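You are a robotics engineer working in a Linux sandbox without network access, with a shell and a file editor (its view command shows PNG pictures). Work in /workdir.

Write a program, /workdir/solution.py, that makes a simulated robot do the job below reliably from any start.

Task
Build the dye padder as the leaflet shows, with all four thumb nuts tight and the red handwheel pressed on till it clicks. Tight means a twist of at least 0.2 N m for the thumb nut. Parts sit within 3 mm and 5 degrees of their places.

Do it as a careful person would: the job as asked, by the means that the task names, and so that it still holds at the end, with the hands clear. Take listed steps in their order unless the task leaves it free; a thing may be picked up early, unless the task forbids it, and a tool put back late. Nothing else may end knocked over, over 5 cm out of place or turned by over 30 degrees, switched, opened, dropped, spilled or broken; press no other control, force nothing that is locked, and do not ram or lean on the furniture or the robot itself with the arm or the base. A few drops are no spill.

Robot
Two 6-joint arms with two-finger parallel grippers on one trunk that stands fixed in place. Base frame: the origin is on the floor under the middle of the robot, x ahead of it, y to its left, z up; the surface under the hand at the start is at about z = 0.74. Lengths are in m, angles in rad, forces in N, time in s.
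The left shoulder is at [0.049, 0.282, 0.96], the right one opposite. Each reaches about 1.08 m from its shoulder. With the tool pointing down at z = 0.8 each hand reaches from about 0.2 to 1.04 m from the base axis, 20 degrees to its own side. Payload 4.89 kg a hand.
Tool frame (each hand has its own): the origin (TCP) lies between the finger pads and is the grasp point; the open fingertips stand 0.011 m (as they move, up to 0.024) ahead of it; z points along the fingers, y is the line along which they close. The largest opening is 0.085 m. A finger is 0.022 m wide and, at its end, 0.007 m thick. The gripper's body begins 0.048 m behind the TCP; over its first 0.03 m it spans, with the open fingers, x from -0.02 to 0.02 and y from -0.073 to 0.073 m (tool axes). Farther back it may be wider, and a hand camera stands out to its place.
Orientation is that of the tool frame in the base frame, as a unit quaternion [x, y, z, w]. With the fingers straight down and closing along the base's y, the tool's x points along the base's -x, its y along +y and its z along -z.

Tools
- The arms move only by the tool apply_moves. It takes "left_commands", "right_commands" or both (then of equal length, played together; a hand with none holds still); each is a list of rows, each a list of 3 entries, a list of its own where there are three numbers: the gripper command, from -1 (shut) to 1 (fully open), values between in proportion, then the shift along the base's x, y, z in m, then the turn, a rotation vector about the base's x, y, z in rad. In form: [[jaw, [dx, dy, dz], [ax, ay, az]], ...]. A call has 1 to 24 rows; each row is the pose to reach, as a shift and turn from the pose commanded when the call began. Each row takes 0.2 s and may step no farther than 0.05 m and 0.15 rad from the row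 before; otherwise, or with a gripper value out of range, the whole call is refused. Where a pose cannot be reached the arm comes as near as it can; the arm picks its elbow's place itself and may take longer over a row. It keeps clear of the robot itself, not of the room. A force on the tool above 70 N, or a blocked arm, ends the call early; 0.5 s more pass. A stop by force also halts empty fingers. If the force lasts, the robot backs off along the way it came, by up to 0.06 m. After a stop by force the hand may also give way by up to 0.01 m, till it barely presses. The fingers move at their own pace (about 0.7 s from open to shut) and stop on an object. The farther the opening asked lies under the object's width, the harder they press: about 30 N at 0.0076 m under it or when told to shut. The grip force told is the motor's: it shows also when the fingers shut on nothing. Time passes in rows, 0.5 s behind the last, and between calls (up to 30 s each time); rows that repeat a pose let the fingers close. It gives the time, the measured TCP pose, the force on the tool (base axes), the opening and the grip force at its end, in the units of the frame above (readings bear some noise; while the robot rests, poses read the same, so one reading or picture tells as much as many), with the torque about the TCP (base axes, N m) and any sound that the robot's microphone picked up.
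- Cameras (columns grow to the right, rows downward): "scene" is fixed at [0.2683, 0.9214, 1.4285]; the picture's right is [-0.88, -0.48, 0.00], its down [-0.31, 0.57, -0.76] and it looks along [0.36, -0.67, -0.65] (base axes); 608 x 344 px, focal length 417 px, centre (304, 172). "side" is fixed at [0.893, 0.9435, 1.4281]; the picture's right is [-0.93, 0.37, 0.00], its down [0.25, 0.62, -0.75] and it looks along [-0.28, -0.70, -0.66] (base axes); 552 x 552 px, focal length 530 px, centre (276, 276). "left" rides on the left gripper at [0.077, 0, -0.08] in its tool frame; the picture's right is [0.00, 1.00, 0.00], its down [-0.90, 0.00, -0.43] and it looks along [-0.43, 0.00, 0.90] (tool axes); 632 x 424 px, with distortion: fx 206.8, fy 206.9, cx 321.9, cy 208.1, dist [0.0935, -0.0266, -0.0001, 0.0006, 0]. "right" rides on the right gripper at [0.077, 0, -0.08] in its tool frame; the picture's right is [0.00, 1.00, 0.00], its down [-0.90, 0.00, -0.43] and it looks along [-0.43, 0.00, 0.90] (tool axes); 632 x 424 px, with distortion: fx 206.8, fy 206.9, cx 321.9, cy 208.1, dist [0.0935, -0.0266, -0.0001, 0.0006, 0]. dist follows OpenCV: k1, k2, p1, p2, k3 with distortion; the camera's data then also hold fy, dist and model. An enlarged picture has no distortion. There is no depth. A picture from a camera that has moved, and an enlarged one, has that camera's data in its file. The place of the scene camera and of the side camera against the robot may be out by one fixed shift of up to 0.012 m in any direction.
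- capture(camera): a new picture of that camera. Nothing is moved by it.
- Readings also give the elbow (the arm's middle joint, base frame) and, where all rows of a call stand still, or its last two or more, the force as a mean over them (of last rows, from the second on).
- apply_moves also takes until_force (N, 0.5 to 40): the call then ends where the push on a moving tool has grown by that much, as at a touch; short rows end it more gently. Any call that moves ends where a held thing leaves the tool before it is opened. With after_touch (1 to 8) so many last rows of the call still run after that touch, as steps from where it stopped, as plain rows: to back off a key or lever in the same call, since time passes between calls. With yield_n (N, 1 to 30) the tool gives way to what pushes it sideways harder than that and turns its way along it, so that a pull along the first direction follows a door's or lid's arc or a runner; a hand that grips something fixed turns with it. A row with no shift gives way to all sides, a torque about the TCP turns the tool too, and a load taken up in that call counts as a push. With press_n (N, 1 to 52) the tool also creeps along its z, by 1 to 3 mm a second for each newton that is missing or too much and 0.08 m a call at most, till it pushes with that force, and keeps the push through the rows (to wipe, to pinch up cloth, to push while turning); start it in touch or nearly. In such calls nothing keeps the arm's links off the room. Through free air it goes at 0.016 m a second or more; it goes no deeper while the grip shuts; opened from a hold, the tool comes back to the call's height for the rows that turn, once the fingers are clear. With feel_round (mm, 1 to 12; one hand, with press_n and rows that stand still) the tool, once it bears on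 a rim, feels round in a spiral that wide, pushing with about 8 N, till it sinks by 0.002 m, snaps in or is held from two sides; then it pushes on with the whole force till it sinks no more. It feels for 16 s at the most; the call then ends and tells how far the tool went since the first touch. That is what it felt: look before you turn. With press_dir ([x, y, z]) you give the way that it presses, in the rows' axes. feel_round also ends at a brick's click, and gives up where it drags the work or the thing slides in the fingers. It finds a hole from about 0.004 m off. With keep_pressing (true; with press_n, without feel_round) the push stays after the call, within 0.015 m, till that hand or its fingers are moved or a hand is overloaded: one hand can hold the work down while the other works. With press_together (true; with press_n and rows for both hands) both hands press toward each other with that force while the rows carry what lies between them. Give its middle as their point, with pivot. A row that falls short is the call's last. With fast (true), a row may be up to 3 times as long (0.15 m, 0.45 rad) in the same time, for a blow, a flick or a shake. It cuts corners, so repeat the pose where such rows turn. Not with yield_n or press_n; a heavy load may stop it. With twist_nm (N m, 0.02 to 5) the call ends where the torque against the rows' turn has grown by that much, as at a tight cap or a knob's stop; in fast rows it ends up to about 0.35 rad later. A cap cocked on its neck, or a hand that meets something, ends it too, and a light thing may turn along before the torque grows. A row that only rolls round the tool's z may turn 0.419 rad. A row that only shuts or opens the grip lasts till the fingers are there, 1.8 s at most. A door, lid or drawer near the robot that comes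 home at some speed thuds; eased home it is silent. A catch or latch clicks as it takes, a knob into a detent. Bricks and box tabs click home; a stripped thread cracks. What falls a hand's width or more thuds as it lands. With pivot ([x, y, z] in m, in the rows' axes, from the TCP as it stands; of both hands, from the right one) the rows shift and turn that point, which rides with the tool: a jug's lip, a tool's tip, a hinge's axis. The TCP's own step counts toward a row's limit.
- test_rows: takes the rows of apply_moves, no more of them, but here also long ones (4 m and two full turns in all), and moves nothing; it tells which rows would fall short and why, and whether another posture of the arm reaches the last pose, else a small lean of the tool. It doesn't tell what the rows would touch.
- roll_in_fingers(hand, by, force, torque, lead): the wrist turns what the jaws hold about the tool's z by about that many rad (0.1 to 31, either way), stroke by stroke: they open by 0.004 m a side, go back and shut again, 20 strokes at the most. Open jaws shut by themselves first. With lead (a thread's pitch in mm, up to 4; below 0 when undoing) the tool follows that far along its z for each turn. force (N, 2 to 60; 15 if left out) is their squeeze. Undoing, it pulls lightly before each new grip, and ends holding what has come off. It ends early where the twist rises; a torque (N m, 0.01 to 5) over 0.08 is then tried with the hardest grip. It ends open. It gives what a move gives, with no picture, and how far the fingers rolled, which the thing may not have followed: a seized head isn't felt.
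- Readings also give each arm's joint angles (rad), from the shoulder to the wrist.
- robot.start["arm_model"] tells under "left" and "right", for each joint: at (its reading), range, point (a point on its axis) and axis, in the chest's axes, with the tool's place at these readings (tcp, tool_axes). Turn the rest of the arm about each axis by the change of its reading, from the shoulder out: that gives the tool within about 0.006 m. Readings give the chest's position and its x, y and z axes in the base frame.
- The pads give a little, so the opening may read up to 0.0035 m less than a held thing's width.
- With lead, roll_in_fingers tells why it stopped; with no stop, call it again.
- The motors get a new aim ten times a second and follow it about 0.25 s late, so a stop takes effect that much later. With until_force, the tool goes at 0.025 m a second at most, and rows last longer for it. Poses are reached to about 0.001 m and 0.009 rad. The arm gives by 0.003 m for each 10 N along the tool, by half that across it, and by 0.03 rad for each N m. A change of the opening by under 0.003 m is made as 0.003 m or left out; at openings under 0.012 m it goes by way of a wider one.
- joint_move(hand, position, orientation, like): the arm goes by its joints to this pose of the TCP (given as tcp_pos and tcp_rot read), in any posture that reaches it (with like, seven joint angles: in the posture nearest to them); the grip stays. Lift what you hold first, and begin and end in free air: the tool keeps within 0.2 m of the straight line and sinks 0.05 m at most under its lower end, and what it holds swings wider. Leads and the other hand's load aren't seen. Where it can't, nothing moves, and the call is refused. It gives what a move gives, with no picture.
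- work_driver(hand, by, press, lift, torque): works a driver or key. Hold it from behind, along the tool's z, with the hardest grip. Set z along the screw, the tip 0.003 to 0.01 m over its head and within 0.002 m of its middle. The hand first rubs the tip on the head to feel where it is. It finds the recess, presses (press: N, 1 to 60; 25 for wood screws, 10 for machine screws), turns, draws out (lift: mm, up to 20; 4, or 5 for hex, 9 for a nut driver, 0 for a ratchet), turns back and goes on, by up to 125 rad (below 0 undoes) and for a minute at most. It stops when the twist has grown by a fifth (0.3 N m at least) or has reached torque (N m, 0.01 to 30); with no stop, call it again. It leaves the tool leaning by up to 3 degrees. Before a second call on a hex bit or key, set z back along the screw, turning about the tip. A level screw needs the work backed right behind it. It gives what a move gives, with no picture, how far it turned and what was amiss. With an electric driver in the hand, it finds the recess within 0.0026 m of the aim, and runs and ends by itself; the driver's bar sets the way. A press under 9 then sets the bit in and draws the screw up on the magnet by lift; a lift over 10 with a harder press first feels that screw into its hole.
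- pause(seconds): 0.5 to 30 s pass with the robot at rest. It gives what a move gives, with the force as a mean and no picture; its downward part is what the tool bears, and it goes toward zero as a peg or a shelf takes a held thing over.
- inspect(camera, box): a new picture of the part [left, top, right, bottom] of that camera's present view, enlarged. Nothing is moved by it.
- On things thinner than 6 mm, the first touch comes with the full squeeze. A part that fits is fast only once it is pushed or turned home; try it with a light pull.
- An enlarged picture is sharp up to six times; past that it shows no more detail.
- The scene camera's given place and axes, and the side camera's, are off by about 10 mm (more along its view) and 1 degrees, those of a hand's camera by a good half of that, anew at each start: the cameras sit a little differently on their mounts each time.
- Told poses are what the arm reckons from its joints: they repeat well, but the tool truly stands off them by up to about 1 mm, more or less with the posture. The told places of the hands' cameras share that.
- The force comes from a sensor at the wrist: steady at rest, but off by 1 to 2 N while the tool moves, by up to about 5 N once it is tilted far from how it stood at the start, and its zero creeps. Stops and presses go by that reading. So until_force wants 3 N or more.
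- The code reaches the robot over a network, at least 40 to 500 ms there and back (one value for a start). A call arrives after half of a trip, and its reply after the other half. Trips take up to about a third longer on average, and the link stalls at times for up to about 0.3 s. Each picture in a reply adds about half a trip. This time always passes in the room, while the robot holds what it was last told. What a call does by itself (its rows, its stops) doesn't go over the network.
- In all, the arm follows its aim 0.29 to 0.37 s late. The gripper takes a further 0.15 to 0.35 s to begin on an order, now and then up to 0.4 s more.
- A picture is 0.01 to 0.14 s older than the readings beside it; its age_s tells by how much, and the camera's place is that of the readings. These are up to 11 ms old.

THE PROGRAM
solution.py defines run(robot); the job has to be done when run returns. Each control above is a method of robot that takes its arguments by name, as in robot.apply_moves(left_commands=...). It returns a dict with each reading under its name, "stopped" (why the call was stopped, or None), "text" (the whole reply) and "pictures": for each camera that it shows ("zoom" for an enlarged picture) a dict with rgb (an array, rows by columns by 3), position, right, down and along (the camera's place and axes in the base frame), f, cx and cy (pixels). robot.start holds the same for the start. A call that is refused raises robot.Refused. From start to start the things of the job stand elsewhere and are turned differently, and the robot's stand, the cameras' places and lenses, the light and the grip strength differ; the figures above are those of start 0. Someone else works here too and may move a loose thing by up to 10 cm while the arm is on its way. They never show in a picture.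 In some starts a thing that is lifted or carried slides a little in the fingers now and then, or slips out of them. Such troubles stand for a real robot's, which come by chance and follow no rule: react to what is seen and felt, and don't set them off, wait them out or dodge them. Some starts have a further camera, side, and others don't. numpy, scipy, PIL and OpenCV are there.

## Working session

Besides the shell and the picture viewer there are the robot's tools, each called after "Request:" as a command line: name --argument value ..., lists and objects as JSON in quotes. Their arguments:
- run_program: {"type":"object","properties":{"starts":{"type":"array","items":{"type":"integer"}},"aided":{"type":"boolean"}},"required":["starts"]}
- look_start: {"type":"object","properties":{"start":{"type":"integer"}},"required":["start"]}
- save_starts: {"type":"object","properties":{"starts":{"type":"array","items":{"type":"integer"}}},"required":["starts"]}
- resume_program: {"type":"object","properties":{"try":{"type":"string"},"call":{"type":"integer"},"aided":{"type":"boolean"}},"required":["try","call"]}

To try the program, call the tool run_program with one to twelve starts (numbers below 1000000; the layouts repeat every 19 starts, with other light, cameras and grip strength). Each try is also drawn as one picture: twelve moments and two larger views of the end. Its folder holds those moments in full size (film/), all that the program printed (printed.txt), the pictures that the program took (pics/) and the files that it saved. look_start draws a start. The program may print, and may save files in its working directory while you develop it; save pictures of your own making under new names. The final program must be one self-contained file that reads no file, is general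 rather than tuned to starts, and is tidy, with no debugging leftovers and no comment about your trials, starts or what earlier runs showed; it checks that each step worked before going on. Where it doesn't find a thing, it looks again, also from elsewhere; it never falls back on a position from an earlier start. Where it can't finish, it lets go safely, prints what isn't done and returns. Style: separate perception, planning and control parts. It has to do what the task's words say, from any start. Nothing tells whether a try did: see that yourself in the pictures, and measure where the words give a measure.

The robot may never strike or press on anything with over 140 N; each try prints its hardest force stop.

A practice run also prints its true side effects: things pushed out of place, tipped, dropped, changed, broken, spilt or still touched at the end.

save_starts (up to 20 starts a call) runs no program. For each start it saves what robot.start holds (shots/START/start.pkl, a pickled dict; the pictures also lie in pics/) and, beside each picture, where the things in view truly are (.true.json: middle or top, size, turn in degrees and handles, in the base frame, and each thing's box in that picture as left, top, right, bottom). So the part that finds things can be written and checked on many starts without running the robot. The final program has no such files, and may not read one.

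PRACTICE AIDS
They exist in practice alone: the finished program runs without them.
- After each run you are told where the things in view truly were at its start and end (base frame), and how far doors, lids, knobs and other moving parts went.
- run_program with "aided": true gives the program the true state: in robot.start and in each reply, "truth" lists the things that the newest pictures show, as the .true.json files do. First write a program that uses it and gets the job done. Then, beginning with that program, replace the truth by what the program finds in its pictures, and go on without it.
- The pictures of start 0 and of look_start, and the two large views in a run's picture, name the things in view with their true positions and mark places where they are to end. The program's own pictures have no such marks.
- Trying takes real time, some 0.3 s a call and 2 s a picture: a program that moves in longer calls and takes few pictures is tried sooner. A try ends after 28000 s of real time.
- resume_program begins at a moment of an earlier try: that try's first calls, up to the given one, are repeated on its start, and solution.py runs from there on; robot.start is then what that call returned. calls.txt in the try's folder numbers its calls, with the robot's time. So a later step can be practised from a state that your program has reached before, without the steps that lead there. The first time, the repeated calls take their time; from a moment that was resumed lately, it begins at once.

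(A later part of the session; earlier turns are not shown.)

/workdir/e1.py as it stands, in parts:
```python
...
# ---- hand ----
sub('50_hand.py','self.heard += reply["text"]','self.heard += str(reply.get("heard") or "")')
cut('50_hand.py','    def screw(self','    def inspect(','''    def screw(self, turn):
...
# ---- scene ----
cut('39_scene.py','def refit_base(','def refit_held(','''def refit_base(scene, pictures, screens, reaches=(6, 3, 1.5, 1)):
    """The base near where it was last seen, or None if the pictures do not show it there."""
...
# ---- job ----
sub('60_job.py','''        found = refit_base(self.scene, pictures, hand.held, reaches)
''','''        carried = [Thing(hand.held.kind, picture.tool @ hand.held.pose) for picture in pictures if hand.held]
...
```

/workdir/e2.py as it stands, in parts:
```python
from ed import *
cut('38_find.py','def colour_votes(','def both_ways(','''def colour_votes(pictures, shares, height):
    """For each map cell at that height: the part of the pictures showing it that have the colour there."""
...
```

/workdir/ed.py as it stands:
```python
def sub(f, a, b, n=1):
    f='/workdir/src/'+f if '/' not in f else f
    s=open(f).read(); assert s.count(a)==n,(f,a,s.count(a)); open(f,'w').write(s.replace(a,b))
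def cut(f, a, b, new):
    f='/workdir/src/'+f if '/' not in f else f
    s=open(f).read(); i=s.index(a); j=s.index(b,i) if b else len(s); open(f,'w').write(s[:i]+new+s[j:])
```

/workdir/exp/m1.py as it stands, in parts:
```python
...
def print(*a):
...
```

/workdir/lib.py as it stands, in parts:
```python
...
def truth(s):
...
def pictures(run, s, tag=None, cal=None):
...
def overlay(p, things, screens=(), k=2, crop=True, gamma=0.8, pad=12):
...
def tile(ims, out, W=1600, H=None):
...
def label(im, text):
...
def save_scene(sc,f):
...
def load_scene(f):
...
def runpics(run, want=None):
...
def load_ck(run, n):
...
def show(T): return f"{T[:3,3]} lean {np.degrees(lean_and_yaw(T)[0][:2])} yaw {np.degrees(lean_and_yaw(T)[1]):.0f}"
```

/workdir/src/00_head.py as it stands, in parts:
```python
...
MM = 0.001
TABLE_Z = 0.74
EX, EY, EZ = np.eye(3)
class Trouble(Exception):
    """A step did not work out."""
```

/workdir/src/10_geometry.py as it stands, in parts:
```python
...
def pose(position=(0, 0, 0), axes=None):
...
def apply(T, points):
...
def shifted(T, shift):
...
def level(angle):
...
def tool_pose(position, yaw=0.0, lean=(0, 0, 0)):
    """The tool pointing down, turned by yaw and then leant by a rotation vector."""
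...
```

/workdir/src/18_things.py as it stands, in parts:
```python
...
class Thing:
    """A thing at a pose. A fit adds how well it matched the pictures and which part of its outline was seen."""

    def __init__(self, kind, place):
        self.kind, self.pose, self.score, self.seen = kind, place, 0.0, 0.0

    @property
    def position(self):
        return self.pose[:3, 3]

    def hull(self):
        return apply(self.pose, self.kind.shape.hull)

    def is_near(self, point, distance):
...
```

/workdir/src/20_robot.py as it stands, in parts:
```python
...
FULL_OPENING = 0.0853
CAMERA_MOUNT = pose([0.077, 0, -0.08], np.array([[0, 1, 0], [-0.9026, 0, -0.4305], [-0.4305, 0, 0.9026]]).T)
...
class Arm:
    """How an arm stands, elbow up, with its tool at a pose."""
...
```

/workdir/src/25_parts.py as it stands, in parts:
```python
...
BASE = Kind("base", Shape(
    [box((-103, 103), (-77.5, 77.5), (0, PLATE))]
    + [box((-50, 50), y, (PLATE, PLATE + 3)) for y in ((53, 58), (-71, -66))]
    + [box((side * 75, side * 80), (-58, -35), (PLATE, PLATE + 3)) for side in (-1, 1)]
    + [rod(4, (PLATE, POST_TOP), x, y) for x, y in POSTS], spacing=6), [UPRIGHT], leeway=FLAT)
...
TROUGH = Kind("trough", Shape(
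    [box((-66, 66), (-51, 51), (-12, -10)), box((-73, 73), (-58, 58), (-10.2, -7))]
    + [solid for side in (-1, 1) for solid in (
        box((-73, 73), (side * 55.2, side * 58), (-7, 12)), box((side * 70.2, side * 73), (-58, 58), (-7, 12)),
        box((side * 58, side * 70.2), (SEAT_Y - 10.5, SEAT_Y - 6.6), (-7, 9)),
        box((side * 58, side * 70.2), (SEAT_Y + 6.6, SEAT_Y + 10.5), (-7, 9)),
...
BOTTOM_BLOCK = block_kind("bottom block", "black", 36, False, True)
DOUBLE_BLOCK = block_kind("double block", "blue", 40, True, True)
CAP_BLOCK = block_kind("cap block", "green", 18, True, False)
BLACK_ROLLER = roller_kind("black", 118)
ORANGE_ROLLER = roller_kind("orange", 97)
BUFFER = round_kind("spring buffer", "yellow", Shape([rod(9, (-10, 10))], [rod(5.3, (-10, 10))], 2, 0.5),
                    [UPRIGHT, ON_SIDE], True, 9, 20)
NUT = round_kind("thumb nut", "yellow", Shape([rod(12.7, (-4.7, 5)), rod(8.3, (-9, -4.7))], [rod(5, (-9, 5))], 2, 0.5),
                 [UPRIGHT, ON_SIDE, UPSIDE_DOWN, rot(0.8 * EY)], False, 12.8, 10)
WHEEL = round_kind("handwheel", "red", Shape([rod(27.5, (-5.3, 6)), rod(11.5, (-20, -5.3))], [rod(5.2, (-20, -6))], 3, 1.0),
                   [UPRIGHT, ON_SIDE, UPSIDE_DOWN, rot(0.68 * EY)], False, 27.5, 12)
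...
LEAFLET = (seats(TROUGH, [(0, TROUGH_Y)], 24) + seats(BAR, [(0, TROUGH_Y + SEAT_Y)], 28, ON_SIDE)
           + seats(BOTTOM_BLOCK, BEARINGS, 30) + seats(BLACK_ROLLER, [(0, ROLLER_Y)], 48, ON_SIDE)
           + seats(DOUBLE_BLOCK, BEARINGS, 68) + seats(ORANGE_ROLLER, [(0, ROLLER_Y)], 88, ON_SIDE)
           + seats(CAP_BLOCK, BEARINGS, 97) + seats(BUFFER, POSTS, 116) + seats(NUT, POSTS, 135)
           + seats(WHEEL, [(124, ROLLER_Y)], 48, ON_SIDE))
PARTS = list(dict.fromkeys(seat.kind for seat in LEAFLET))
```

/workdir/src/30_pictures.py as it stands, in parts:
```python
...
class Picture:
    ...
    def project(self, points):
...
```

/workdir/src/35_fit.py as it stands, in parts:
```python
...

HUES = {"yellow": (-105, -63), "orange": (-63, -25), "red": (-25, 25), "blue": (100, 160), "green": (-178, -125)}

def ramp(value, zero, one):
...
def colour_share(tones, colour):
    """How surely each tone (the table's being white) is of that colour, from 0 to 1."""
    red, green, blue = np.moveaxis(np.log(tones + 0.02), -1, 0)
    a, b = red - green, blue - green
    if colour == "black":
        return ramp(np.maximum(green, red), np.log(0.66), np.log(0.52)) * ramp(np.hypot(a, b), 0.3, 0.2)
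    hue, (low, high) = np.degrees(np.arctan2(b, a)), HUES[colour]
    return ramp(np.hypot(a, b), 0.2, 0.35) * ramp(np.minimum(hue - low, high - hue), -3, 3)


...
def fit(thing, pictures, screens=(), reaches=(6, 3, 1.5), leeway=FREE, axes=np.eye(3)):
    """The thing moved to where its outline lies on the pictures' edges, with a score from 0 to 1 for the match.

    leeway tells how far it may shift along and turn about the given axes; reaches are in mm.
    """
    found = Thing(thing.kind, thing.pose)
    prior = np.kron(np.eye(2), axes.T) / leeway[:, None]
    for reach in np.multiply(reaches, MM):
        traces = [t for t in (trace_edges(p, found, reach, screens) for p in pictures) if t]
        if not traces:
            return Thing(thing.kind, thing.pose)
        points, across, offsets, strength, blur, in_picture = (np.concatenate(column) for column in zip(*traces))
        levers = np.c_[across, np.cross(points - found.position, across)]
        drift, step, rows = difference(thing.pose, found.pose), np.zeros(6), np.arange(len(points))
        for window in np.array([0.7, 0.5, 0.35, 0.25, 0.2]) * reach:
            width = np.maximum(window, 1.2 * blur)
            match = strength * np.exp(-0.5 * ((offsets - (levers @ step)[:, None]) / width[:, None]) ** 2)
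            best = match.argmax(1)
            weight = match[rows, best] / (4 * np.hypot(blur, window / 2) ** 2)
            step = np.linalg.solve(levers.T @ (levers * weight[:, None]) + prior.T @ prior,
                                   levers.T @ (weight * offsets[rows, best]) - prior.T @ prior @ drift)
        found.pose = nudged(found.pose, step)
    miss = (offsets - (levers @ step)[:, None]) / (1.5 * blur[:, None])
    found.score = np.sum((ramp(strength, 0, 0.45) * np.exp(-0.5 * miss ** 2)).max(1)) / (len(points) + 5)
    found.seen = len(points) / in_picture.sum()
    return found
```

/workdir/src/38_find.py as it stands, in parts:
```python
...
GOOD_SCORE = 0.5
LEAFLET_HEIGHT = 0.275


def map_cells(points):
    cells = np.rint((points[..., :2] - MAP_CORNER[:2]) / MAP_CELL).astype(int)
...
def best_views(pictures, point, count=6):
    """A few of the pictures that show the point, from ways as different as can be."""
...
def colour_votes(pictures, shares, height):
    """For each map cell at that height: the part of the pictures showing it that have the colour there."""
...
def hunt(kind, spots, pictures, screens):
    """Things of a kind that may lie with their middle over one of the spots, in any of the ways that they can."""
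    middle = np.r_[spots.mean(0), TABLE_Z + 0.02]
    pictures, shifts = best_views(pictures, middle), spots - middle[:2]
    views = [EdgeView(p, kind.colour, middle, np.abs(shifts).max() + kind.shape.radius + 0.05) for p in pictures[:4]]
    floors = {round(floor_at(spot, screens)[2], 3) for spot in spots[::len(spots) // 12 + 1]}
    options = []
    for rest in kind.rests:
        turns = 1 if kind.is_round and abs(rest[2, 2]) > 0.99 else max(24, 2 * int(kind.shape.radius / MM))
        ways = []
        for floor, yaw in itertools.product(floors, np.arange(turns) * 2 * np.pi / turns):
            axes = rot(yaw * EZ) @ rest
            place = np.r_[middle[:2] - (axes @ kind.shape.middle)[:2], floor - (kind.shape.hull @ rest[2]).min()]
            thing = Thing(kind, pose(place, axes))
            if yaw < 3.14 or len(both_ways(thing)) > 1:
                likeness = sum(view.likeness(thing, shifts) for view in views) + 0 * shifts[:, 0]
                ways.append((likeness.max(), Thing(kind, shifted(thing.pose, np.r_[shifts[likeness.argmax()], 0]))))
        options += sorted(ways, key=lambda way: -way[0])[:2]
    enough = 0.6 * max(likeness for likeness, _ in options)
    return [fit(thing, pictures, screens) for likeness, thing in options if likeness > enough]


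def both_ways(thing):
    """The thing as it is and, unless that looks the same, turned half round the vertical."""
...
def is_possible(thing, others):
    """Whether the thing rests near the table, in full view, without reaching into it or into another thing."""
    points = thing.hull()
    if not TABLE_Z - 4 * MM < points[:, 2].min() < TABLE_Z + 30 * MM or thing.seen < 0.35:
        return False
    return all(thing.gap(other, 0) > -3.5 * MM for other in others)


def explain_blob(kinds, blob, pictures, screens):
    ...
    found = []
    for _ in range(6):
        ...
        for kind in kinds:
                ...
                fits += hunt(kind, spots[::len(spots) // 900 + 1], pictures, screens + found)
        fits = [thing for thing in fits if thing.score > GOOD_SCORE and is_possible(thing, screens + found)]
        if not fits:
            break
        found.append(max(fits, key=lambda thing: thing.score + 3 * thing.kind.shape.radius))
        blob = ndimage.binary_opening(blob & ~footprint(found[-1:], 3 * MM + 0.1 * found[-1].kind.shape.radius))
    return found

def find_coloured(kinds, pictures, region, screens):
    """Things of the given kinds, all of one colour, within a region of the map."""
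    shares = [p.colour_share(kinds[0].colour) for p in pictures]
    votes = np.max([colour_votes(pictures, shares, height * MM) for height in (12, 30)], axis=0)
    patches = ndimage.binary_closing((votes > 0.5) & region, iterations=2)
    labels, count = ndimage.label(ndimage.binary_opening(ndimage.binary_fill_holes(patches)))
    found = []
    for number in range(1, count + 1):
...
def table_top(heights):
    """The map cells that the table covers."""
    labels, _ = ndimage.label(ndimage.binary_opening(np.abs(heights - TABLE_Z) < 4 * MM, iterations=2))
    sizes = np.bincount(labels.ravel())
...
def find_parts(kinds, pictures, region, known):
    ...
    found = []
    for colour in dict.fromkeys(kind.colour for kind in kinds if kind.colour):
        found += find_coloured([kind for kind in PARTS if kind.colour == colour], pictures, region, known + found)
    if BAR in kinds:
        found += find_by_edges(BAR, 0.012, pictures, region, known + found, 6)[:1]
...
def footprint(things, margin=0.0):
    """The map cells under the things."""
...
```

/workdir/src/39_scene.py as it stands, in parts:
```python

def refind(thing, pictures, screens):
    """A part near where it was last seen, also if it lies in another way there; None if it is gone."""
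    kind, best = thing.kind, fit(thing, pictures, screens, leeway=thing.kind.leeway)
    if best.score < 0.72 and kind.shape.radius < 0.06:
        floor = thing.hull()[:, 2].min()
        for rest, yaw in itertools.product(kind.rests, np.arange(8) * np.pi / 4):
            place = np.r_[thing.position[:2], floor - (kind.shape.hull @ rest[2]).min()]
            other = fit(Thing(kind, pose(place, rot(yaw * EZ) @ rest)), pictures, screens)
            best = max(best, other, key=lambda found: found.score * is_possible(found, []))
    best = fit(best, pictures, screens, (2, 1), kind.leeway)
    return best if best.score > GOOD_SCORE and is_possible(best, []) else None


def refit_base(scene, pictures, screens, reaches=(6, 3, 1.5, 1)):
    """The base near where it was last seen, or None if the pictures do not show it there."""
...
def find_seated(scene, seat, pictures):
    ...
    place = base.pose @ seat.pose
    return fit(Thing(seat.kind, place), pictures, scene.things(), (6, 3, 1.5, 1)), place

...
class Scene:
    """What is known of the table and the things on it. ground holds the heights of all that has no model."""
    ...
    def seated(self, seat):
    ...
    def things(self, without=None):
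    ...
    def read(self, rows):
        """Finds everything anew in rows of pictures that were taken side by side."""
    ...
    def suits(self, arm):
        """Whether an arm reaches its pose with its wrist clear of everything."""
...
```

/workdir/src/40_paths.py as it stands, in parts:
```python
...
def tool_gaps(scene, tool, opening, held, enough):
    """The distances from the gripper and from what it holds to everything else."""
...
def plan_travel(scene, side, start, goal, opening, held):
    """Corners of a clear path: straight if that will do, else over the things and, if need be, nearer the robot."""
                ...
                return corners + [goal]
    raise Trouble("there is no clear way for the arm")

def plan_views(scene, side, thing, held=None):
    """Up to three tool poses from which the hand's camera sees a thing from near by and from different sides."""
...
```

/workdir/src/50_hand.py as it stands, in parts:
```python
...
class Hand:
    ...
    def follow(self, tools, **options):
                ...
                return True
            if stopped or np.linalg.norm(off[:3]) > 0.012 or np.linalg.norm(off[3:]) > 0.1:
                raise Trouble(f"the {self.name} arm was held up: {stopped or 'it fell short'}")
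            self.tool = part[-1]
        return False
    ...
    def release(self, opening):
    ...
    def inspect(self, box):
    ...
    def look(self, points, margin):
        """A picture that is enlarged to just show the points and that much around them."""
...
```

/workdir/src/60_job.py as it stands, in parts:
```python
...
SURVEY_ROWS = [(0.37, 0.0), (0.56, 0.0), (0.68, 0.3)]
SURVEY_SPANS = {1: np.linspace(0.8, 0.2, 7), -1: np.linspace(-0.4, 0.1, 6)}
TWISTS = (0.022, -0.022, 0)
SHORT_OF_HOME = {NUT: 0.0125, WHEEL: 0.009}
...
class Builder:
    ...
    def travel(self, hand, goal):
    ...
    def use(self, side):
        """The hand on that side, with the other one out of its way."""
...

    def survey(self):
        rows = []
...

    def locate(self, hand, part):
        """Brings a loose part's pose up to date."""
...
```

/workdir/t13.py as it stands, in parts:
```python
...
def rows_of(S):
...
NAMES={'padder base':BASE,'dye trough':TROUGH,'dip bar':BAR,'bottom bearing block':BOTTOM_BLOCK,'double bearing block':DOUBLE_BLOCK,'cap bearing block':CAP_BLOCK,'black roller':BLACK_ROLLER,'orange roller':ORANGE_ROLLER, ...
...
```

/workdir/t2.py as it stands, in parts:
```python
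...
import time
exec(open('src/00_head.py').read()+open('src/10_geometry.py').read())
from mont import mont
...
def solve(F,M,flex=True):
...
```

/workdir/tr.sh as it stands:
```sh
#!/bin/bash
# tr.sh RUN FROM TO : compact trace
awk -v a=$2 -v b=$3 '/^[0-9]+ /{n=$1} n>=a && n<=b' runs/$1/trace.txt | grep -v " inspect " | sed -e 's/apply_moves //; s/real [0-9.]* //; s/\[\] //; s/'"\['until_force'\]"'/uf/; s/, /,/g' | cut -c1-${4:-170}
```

```bash
cd /workdir && cat > e3.py <<'E'
from ed import *
sub('35_fit.py','"orange": (-63, -25)','"orange": (-85, -25)')
sub('38_find.py','''    return [fit(thing, pictures, screens) for likeness, thing in options if likeness > enough]''','''    fits = [fit(thing, pictures, screens, leeway=kind.leeway) for likeness, thing in options if likeness > enough]
    return [thing for thing in fits if thing.score > GOOD_SCORE and is_possible(thing, screens)]''')
sub('38_find.py','''        fits = [thing for thing in fits if thing.score > GOOD_SCORE and is_possible(thing, screens + found)]
        if not fits:
            break
        found.append(max(fits, key=lambda thing: thing.score + 3 * thing.kind.shape.radius))
        blob = ndimage.binary_opening(blob & ~footprint(found[-1:], 3 * MM + 0.1 * found[-1].kind.shape.radius))
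''','''        if not fits:
            break
        found.append(max(fits, key=lambda thing: thing.score))
        blob = ndimage.binary_opening(blob & ~footprint(found[-1:], 4 * MM))
''')
sub('38_find.py','''    patches = ndimage.binary_closing((votes > 0.5) & region, iterations=2)
    labels, count = ndimage.label(ndimage.binary_opening(ndimage.binary_fill_holes(patches)))
''','''    patches = ndimage.binary_fill_holes(ndimage.binary_closing((votes > 0.5) & region, iterations=2))
    taken = footprint([thing for thing in screens if thing.kind.colour], 4 * MM)
    labels, count = ndimage.label(ndimage.binary_opening(patches & ~taken))
''')
sub('38_find.py','''    for colour in dict.fromkeys(kind.colour for kind in kinds if kind.colour):
        found += find_coloured([kind for kind in PARTS if kind.colour == colour], pictures, region, known + found)
''','''    for group in SEARCH_ORDER:
        if kinds.intersection(group):
            found += find_coloured(group, pictures, region, known + found)
''')
sub('38_find.py','LEAFLET_HEIGHT = 0.275\n','''LEAFLET_HEIGHT = 0.275
SEARCH_ORDER = [[TROUGH], [ORANGE_ROLLER], [BLACK_ROLLER], [DOUBLE_BLOCK], [CAP_BLOCK], [WHEEL], [BOTTOM_BLOCK],
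                [BUFFER, NUT]]
''')
sub('38_find.py','''    labels, _ = ndimage.label(ndimage.binary_opening(np.abs(heights - TABLE_Z) < 4 * MM, iterations=2))''',
'''    low = (heights > TABLE_Z - 4 * MM) & (heights < TABLE_Z + 0.04)
    labels, _ = ndimage.label(ndimage.binary_opening(low, iterations=2))''')
cut('39_scene.py','def refind(','def refit_base(','''def refind(thing, pictures, screens):
    """A part near where it was last seen, also if it lies in another way there; None if it is gone."""
    kind, near = thing.kind, np.arange(-10, 11) * 2 * MM
    spots = apply(thing.pose, kind.shape.middle)[:2] + list(itertools.product(near, near))
    fits = [fit(way, pictures, screens, leeway=kind.leeway) for way in both_ways(thing)]
    best = max(fits + hunt(kind, spots, pictures, screens), key=lambda found: found.score)
    best = fit(best, pictures, screens, (2, 1), kind.leeway)
    return best if best.score > GOOD_SCORE and best.seen > 0.35 else None


''')
sub('39_scene.py','''    return fit(Thing(seat.kind, place), pictures, scene.things(), (6, 3, 1.5, 1)), place''',
'''    fits = [fit(way, pictures, scene.things(), (6, 3, 1.5, 1)) for way in both_ways(Thing(seat.kind, place))]
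    return max(fits, key=lambda found: found.score), place''')
E
python e3.py; cat > t31.py <<'E'
from t13 import *
import itertools, os
def surveys(run):
    P=runpics(run,lambda d:'survey' in d['tags']); out=[[]]
    for p in P:
        if out[-1] and p.call-out[-1][-1].call>12 or (out[-1] and p.hand=='left' and out[-1][-1].hand=='right'): out.append([])
        out[-1].append(p)
    return [s for s in out if len(s)>30]
if __name__=='__main__':
  for run in sys.argv[1:]:
    s=int(run.split('start')[1])
    for i,S in enumerate(surveys(run)):
        sc=Scene(); sc.filled=S[0].scene.filled; t0=time.time(); msg=[]
        try: sc.read(rows_of(S))
        except Trouble as e: print(run,i,e); continue
        for k in PARTS:
            n=sum(x.kind is k for x in LEAFLET[len(sc.filled):]); f=[t for t in sc.loose if t.kind is k]
            if len(f)<n: msg.append('MISSING %s'%k.name)
            if len(f)>n and n: msg.append('extra %s %.2f/%.2f (%.0f %.0f)'%(k.name,f[n].score,f[n-1].score,*f[n].position[:2]*1000))
        for t in truth(s) if i==0 else []:
            k=NAMES[t['name']]; f=sorted([apply(x.pose,k.shape.middle)-t['centre'] for x in sc.things() if x.kind is k],key=np.linalg.norm)
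            if f and np.linalg.norm(f[0])>0.003: msg.append('OFF %s %s'%(k.name,(f[0]*1000).round()))
        print(run,i,len(S),'n',len(sc.filled),'%.0fs'%(time.time()-t0),len(sc.trays),'min %.2f'%min(t.score for t in sc.loose),'; '.join(msg),flush=True)
        save_scene(sc,f'v/scene_{run}_{i}.pkl')
E
export OMP_NUM_THREADS=1 OPENBLAS_NUM_THREADS=1; (python t31.py 013_start0 013_start10 013_start1006 > v/a.txt 2>&1 & python t31.py 013_start2 013_start3 013_start5 > v/b.txt 2>&1; wait); cat v/a.txt v/b.txt
```

```text
013_start0 0 39 n 0 43s 2 min 0.74 
013_start0 1 39 n 3 33s 2 min 0.82 
013_start10 0 39 n 0 47s 2 min 0.61 
013_start10 1 39 n 2 35s 2 min 0.62 
013_start10 2 39 n 3 36s 2 min 0.61 
013_start10 3 39 n 3 34s 2 min 0.50 extra bottom block 0.55/0.72 (533 934)
013_start1006 0 39 n 0 43s 2 min 0.74 
013_start1006 1 39 n 3 30s 2 min 0.75 
013_start1006 2 39 n 3 28s 2 min 0.73 
013_start1006 3 39 n 3 26s 2 min 0.74 
013_start2 0 39 n 0 35s 2 min 0.66 
013_start2 1 39 n 3 28s 2 min 0.69 
013_start2 2 39 n 3 25s 2 min 0.69 
013_start2 3 39 n 3 24s 2 min 0.67 MISSING bottom block
013_start3 0 39 n 0 37s 2 min 0.53 extra bottom block 0.53/0.82 (621 940); extra thumb nut 0.72/0.79 (848 634)
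013_start3 1 39 n 1 35s 2 min 0.55 
013_start3 2 39 n 9 16s 2 min 0.78 
013_start3 3 39 n 10 14s 2 min 0.77 
013_start5 0 39 n 0 42s 2 min 0.68 
013_start5 1 39 n 10 13s 2 min 0.68 
013_start5 2 39 n 10 12s 2 min 0.67 
013_start5 3 39 n 10 14s 2 min 0.69 
```

```bash
cd /workdir && cat > t32.py <<'E'
from t31 import *
ims=[]
def crops(S,sc,c,name,n=3,r0=0.035):
    for p in best_views(S,c,n):
        im=overlay(p,[x for x in sc.loose if x.is_near(c,0.01)],k=3,crop=False); u=(p.project(c)*3).astype(int); r=int(3*r0*p.f/np.linalg.norm(p.eye-c)); x0,y0=np.maximum(u-r,0)
        im=im[y0:y0+2*r,x0:x0+2*r]; ims.append(label(cv2.resize(im,None,fx=100/r,fy=100/r),name))
if __name__=='__main__':
    S=surveys('013_start3')[0]; sc=load_scene('v/scene_013_start3_0.pkl'); crops(S,sc,np.array([.848,.634,.75]),'3 nut'); crops(S,sc,np.array([.621,.94,.75]),'3 block',r0=.08)
    S=surveys('013_start2')[3]; sc=load_scene('v/scene_013_start2_3.pkl'); print([(t.kind.name,t.position) for t in S[0].scene.loose if t.kind is BOTTOM_BLOCK]); crops(S,sc,sc.seated(LEAFLET[3]).position,'2 seat',r0=.08)
    for s,c in ((3,(884,113)),(5,(878,174)),(6,(875,252))):
        crops(pictures('008',s,'survey'),load_scene(f'v/scene{s}.pkl'),np.r_[c,750]/1000,f'{s} nut')
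    tile(ims,'v/a.png',1830)
E
python t32.py
```

```text
[]
```

View /workdir/v/a.png

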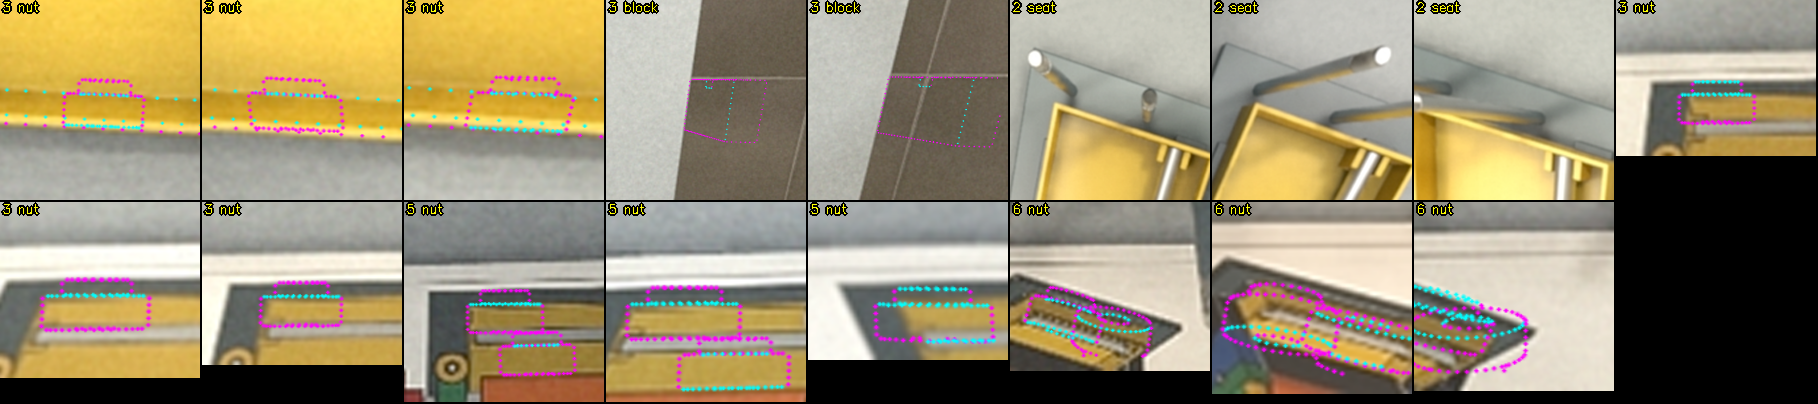

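```bash
cd /workdir && python - <<'E'
from ed import *
sub('35_fit.py','''    found.score = np.sum((ramp(strength, 0, 0.45) * np.exp(-0.5 * miss ** 2)).max(1)) / (len(points) + 5)
''','''    matched = (ramp(strength, 0, 0.45) * np.exp(-0.5 * miss ** 2)).max(1)
    pull = (across[:, :2] @ [[1, 0.7, 0, -0.7], [0, 0.7, 1, 0.7]]) ** 2
    found.score = matched.sum() / (len(points) + 5)
    found.weak = np.linalg.eigvals(np.linalg.solve(across[:, :2].T @ across[:, :2] + 1e-3 * np.eye(2), (across[:, :2].T * matched) @ across[:, :2])).real.min()
''')
E
grep -n "TROUBLE\|CHECKPOINT" runs/013_start2/trace.txt | cut -c1-150 | tail -12; cat > t33.py <<'E'
from t31 import *
for run in ['013_start0','013_start10','013_start1006','013_start2','013_start3','013_start5']:
  for i,S in enumerate(surveys(run)):
    if i not in (0,3): continue
    sc=load_scene(f'v/scene_{run}_{i}.pkl'); o=[]
    for t in sc.loose:
        f=fit(t,best_views(S,t.position),sc.things(t),(1.5,),t.kind.leeway); 
        if f.weak<0.6: o.append('%s %.2f/%.2f'%(t.kind.name,f.score,f.weak))
    print(run,i,o)
E
python t33.py
```

```text
436:CHECKPOINT 378 surveyed filled 3
437:CHECKPOINT 378 drawn filled 3
444:TROUBLE 384 the bottom block is no longer where it was seen
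458:CHECKPOINT 384 trouble filled 3
539:CHECKPOINT 464 surveyed filled 3
540:CHECKPOINT 464 drawn filled 3
541:TROUBLE 464 no bottom block is to be seen
552:CHECKPOINT 464 trouble filled 3
633:CHECKPOINT 544 surveyed filled 3
634:CHECKPOINT 544 drawn filled 3
635:TROUBLE 544 no bottom block is to be seen
646:CHECKPOINT 544 trouble filled 3
013_start0 0 []
013_start10 0 ['bottom block 0.70/0.59', 'thumb nut 0.63/0.58', 'spring buffer 0.61/0.56']
013_start10 3 ['thumb nut 0.63/0.59', 'spring buffer 0.61/0.57', 'bottom block 0.35/0.18', 'bottom block 0.45/0.23']
013_start1006 0 []
013_start1006 3 []
013_start2 0 ['spring buffer 0.68/0.56']
013_start2 3 ['spring buffer 0.68/0.57']
013_start3 0 ['thumb nut 0.68/0.10', 'dip bar 0.54/0.52', 'bottom block 0.53/0.44']
013_start3 3 []
013_start5 0 []
013_start5 3 []
```

```bash
cd /workdir && python - <<'E'
from ed import *
sub('35_fit.py','''    pull = (across[:, :2] @ [[1, 0.7, 0, -0.7], [0, 0.7, 1, 0.7]]) ** 2
''','''    bearings = (across @ np.transpose([level(n * np.pi / 8) for n in range(8)])) ** 2
''')
cut('35_fit.py','    found.weak =','    found.seen','''    found.weakest = (matched @ bearings / (bearings.sum(0) + 1e-3)).min()
''')
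sub('18_things.py','''    """A thing at a pose. A fit adds how well it matched the pictures and which part of its outline was seen."""
''','''    """A thing at a pose.

    A fit adds how well it matched the pictures, in all and across its weakest way, and which part of it was seen.
    """
''')
sub('18_things.py','self.kind, self.pose, self.score, self.seen = kind, place, 0.0, 0.0','self.kind, self.pose, self.score, self.weakest, self.seen = kind, place, 0.0, 0.0, 0.0')
sub('38_find.py','or thing.seen < 0.35:','or thing.seen < 0.35 or thing.weakest < 0.3:')
E
cat > t34.py <<'E'
from t31 import *
ims=[]
for run,i in (('013_start2',3),('013_start10',3),('013_start3',0)):
    S=surveys(run)[i]
    for lo,hi in ((.66,.52),(.82,.66)):
        sh=[]
        for p in S:
            t=cv2.resize(p.rgb,None,fx=.5,fy=.5,interpolation=cv2.INTER_AREA)/p.white; r,g,b=np.moveaxis(np.log(t+.02),-1,0)
            sh.append(cv2.resize((ramp(np.maximum(g,r),np.log(lo),np.log(hi))*ramp(np.hypot(r-g,b-g),.3,.2)).astype(np.float32),p.size))
        v=np.max([colour_votes(S,sh,h*MM) for h in (12,30)],0)
        ims.append(label(cv2.applyColorMap((v[::-1,::-1]*255).astype(np.uint8),cv2.COLORMAP_JET),f'{run} {lo}'))
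tile(ims,'v/a.png',1300)
E
python t34.py
```

```text
(no output)
```

View /workdir/v/a.png

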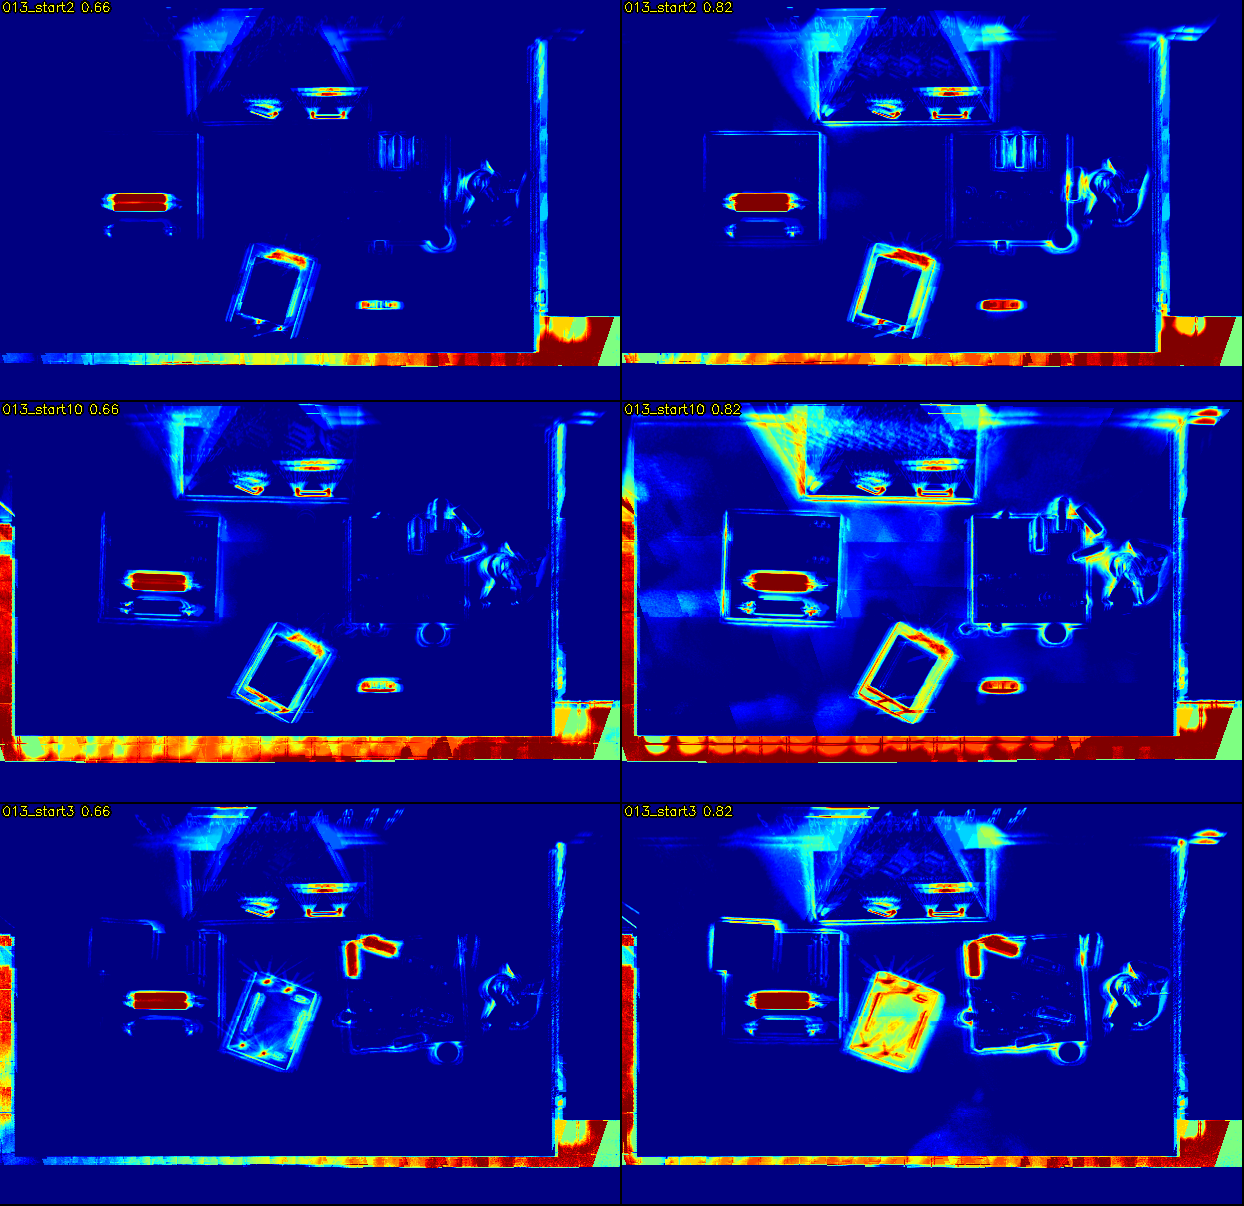

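```bash
cd /workdir && cat > e4.py <<'E'
from ed import *
sub('35_fit.py','np.log(0.66), np.log(0.52))','np.log(0.8), np.log(0.63))')
sub('38_find.py','''    shares = [p.colour_share(kinds[0].colour) for p in pictures]
''','''    colour = kinds[0].colour
    shares = [p.colour_share(colour) for p in pictures]
''')
sub('38_find.py','''    taken = footprint([thing for thing in screens if thing.kind.colour], 4 * MM)
''','''    taken = footprint([t for t in screens if t.kind.colour == colour or t.kind is LOOKALIKES.get(colour)], 8 * MM)
''')
sub('38_find.py','''                [BUFFER, NUT]]
''','''                [BUFFER, NUT]]
LOOKALIKES = {"black": BASE, "orange": TROUGH, "yellow": ORANGE_ROLLER}
''')
# ---- job ----
cut('60_job.py','    def survey(self):','    def locate(self','''    def survey(self, number):
        """Looks over the whole table; each new survey does so from other places than the one before."""
        rows, offset = [], np.array(SURVEY_OFFSETS[number % len(SURVEY_OFFSETS)])
        for side, span in SURVEY_SPANS.items():
            hand = self.use(side)
            hand.release(FULL_OPENING)
            for row, (x, lean) in enumerate(SURVEY_ROWS):
                tool = tool_pose(offset, 0, -lean * EY)
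                tools = [shifted(tool, [x, y, 1.14] - tool[:3, :3] @ CAMERA_MOUNT[:3, 3]) for y in span]
                rows.append(self.tour(hand, tools[::-1] if row % 2 else tools, lambda: hand.inspect((148, 0, 496, 232))))
        self.scene.read(rows)

    def tour(self, hand, tools, take_picture):
        """Pictures from those of the tool poses that the arm gets to."""
        pictures = []
        for tool in tools:
            with contextlib.suppress(OutOfReach):
                self.travel(hand, tool)
                pictures.append(take_picture())
        return pictures

    def look_closely(self, hand, thing):
        if not hand.held:
            hand.release(FULL_OPENING)
        return self.tour(hand, plan_views(self.scene, hand.side, thing, hand.held), lambda: hand.look(thing.hull(), 0.015))

''')
sub('60_job.py','TWISTS = ','SURVEY_OFFSETS = [(0, 0, 0), (0.03, 0.04, -0.03), (0.01, -0.04, 0.01)]\nTWISTS = ')
sub('00_head.py','''    """A step did not work out."""
''','''    """A step did not work out."""


class OutOfReach(Trouble):
    """The arm does not get to a pose."""
''')
sub('40_paths.py','raise Trouble("there is no clear way for the arm")','raise OutOfReach("there is no clear way for the arm")')
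sub('50_hand.py','''            if stopped or np.linalg.norm(off[:3]) > 0.012 or np.linalg.norm(off[3:]) > 0.1:
                raise Trouble(f"the {self.name} arm was held up: {stopped or 'it fell short'}")
''','''            if stopped:
                raise Trouble(f"the {self.name} arm was held up: {stopped}")
            if np.linalg.norm(off[:3]) > 0.012 or np.linalg.norm(off[3:]) > 0.1:
                raise OutOfReach(f"the {self.name} arm fell short")
''')
E
python e4.py; grep -h "TROUBLE\|FAILED" runs/01[1-7]*/trace.txt | cut -c1-200 | sed 's/TROUBLE [0-9]* //' | sort | uniq -c | sort -rn; grep -h -o "'stopped': \"[^\"]*\"\|'stopped': '[^']*'" runs/01*/trace.txt | sed 's/row [0-9]*/row N/' | cut -c1-220 | sort | uniq -c
```

```text
      9 no bottom block is to be seen
      5 the fingers did not close on the spring buffer
      3 there is no clear way for the arm
      2 the bottom block does not go home
      1 the spring buffer does not go home
      1 the right arm was held up: it fell short
      1 the dip bar is no longer where it was seen
      1 the cap block is no longer where it was seen
      1 the bottom block is no longer where it was seen
      1 FAILED at call 346 Trouble('there is no clear way for the arm')
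      1 'stopped': 'stopped in row N (right hand): it sank and bears again, or is held from two sides; the commanded pose is now the measured one'
```

```bash
cd /workdir && grep -l "no clear way" runs/01[1-7]*/trace.txt; grep -n -B3 -A3 "fell short" runs/013*/trace.txt | cut -c1-260 | head -20; ./tr.sh 013_start0 330 350 200 | grep -v "^ \+[a-z~^]\|File" | head -30
```

```text
runs/013_start0/trace.txt
runs/013_start0/trace.txt-231-215 apply_moves right 3 [] t=359.5 real 1.7 F[0.0, 0.1, -0.1] M[-0.04, 0.01, 0.0] w0.0275  []
runs/013_start0/trace.txt-232-216 apply_moves right 1 [] t=361.2 real 1.8 F[-0.2, 0.1, -0.1] M[-0.05, -0.02, 0.0] w0.0853  []
runs/013_start0/trace.txt-233-217 apply_moves right 14 [] t=363.9 real 2.8 F[0.1, -0.6, 0.2] M[0.05, 0.02, 0.02] w0.0853  []
runs/013_start0/trace.txt:234:TROUBLE 217 the right arm was held up: it fell short
runs/013_start0/trace.txt-235-Traceback (most recent call last):
runs/013_start0/trace.txt-236-  File "solution.py", line 1673, in main
runs/013_start0/trace.txt-237-    b.mount(LEAFLET[len(b.scene.filled)]); checkpoint(b)
--
runs/013_start0/trace.txt-249-    self.follow(tools[1:])
runs/013_start0/trace.txt-250-    ~~~~~~~~~~~^^^^^^^^^^^
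runs/013_start0/trace.txt-251-  File "solution.py", line 1298, in follow
runs/013_start0/trace.txt:252:    raise Trouble(f"the {self.name} arm was held up: {reply['stopped'] or 'it fell short'}")
runs/013_start0/trace.txt:253:<run_path>.Trouble: the right arm was held up: it fell short
runs/013_start0/trace.txt-254-CHECKPOINT 217 trouble filled 3
runs/013_start0/trace.txt-255-218 apply_moves right 21 [] t=369.0 real 4.1 F[0.2, 1.2, 0.2] M[-0.22, 0.04, -0.01] w0.0853  []
runs/013_start0/trace.txt-256-219 apply_moves left 6 [] t=371.1 real 2.1 F[-0.7, -0.5, -0.4] M[0.07, -0.11, -0.01] w0.0853  []
332 right 2 t=528.0 F[-0.6,0.6,1.1] M[-0.08,-0.2,0.06] w0.0799  []
333 right 8 uf t=530.5 F[-0.1,0.4,0.8] M[-0.09,-0.1,0.04] w0.0799  []
334 right 24 uf t=532.4 F[0.2,1.3,2.8] M[-0.15,-0.08,0.07] w0.0799 stopped in row 6 (right hand): the force on the tool changed by as muc []
bottom block: left 110.4 force [0.2 1.3 2.8]
335 right 23 uf t=533.6 F[0.4,1.5,2.6] M[-0.15,-0.06,0.08] w0.0799 stopped in row 3 (right hand): the force on the tool changed by as muc []
bottom block: left 110.4 force [0.4 1.5 2.6]
336 right 2 t=534.9 F[1.1,-1.8,0.0] M[-0.21,-0.08,0.1] w0.0799  []
337 right 24 uf t=536.3 F[1.0,-1.1,2.1] M[-0.14,0.01,0.09] w0.0799 stopped in row 3 (right hand): the force on the tool changed by as muc []
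bottom block: left 110.3 force [ 1.  -1.1  2.1]
338 right 2 t=537.5 F[0.0,0.7,-0.1] M[-0.18,-0.03,0.07] w0.0799  []
339 right 24 uf t=539.0 F[0.5,1.0,2.5] M[-0.12,-0.01,0.05] w0.0799 stopped in row 4 (right hand): the force on the tool changed by as muc []
bottom block: left 110.4 force [0.5 1.  2.5]
340 right 2 t=540.2 F[3.4,0.6,-0.2] M[-0.17,-0.21,0.18] w0.0799  []
341 right 24 uf t=541.6 F[0.7,0.9,2.4] M[-0.1,-0.13,0.07] w0.0799 stopped in row 4 (right hand): the force on the tool changed by as muc []
bottom block: left 110.5 force [0.7 0.9 2.4]
342 right 2 t=543.0 F[-0.5,0.9,0.4] M[-0.12,-0.12,0.04] w0.0799  []
343 right 24 uf t=548.6 F[0.2,0.5,1.1] M[-0.06,-0.09,0.03] w0.0799  []
344 right 7 uf t=550.9 F[-0.3,0.3,4.4] M[-0.1,-0.02,0.04] w0.0799  []
bottom block: left -1.5 force [-0.3  0.3  4.4]
345 right 1 t=552.2 F[0.2,0.7,1.5] M[-0.1,-0.05,0.06] w0.0853  []
346 right 3 t=553.7 F[-0.4,1.1,0.9] M[-0.16,-0.08,0.08] w0.0853  []
TROUBLE 346 there is no clear way for the arm
Traceback (most recent call last):
<run_path>.Trouble: there is no clear way for the arm
CHECKPOINT 346 trouble filled 4
TROUBLE 346 there is no clear way for the arm
Traceback (most recent call last):
<run_path>.Trouble: there is no clear way for the arm
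CHECKPOINT 346 trouble filled 4
TROUBLE 346 there is no clear way for the arm
```

```bash
cd /workdir && cat > t35.py <<'E'
from lib import *
sc,H=load_ck('013_start0',346); h=H[-1]; T=h['tool']; print(show(T),h['opening'],h['held'],vars(Arm(-1,T)),sc.suits(Arm(-1,T)))
for up in (0,.02,.04,.08,.12): 
    U=shifted(T,up*EZ); print(up,min(tool_gaps(sc,U,h['opening'],None,.018)),sc.suits(Arm(-1,U)),Arm(-1,U).span)
print(plan_travel(sc,-1,T,tool_pose((0.32,-0.62,1.08),-.5),h['opening'],None))
E
python t35.py 2>&1 | tail -12 | cut -c1-400
```

```text
0 0.018 True 0.7883865505810314
0.02 0.018 True 0.7915960844124297
0.04 0.018 True 0.7952957742733981
0.08 0.018 True 0.8041376648417798
0.12 0.018 False 0.8148493108896009
Traceback (most recent call last):
  File "/workdir/t35.py", line 5, in <module>
    print(plan_travel(sc,-1,T,tool_pose((0.32,-0.62,1.08),-.5),h['opening'],None))
          ~~~~~~~~~~~^^^^^^^^^^^^^^^^^^^^^^^^^^^^^^^^^^^^^^^^^^^^^^^^^^^^^^^^^^^^
  File "/workdir/src/40_paths.py", line 51, in plan_travel
    raise OutOfReach("there is no clear way for the arm")
lib.OutOfReach: there is no clear way for the arm
```

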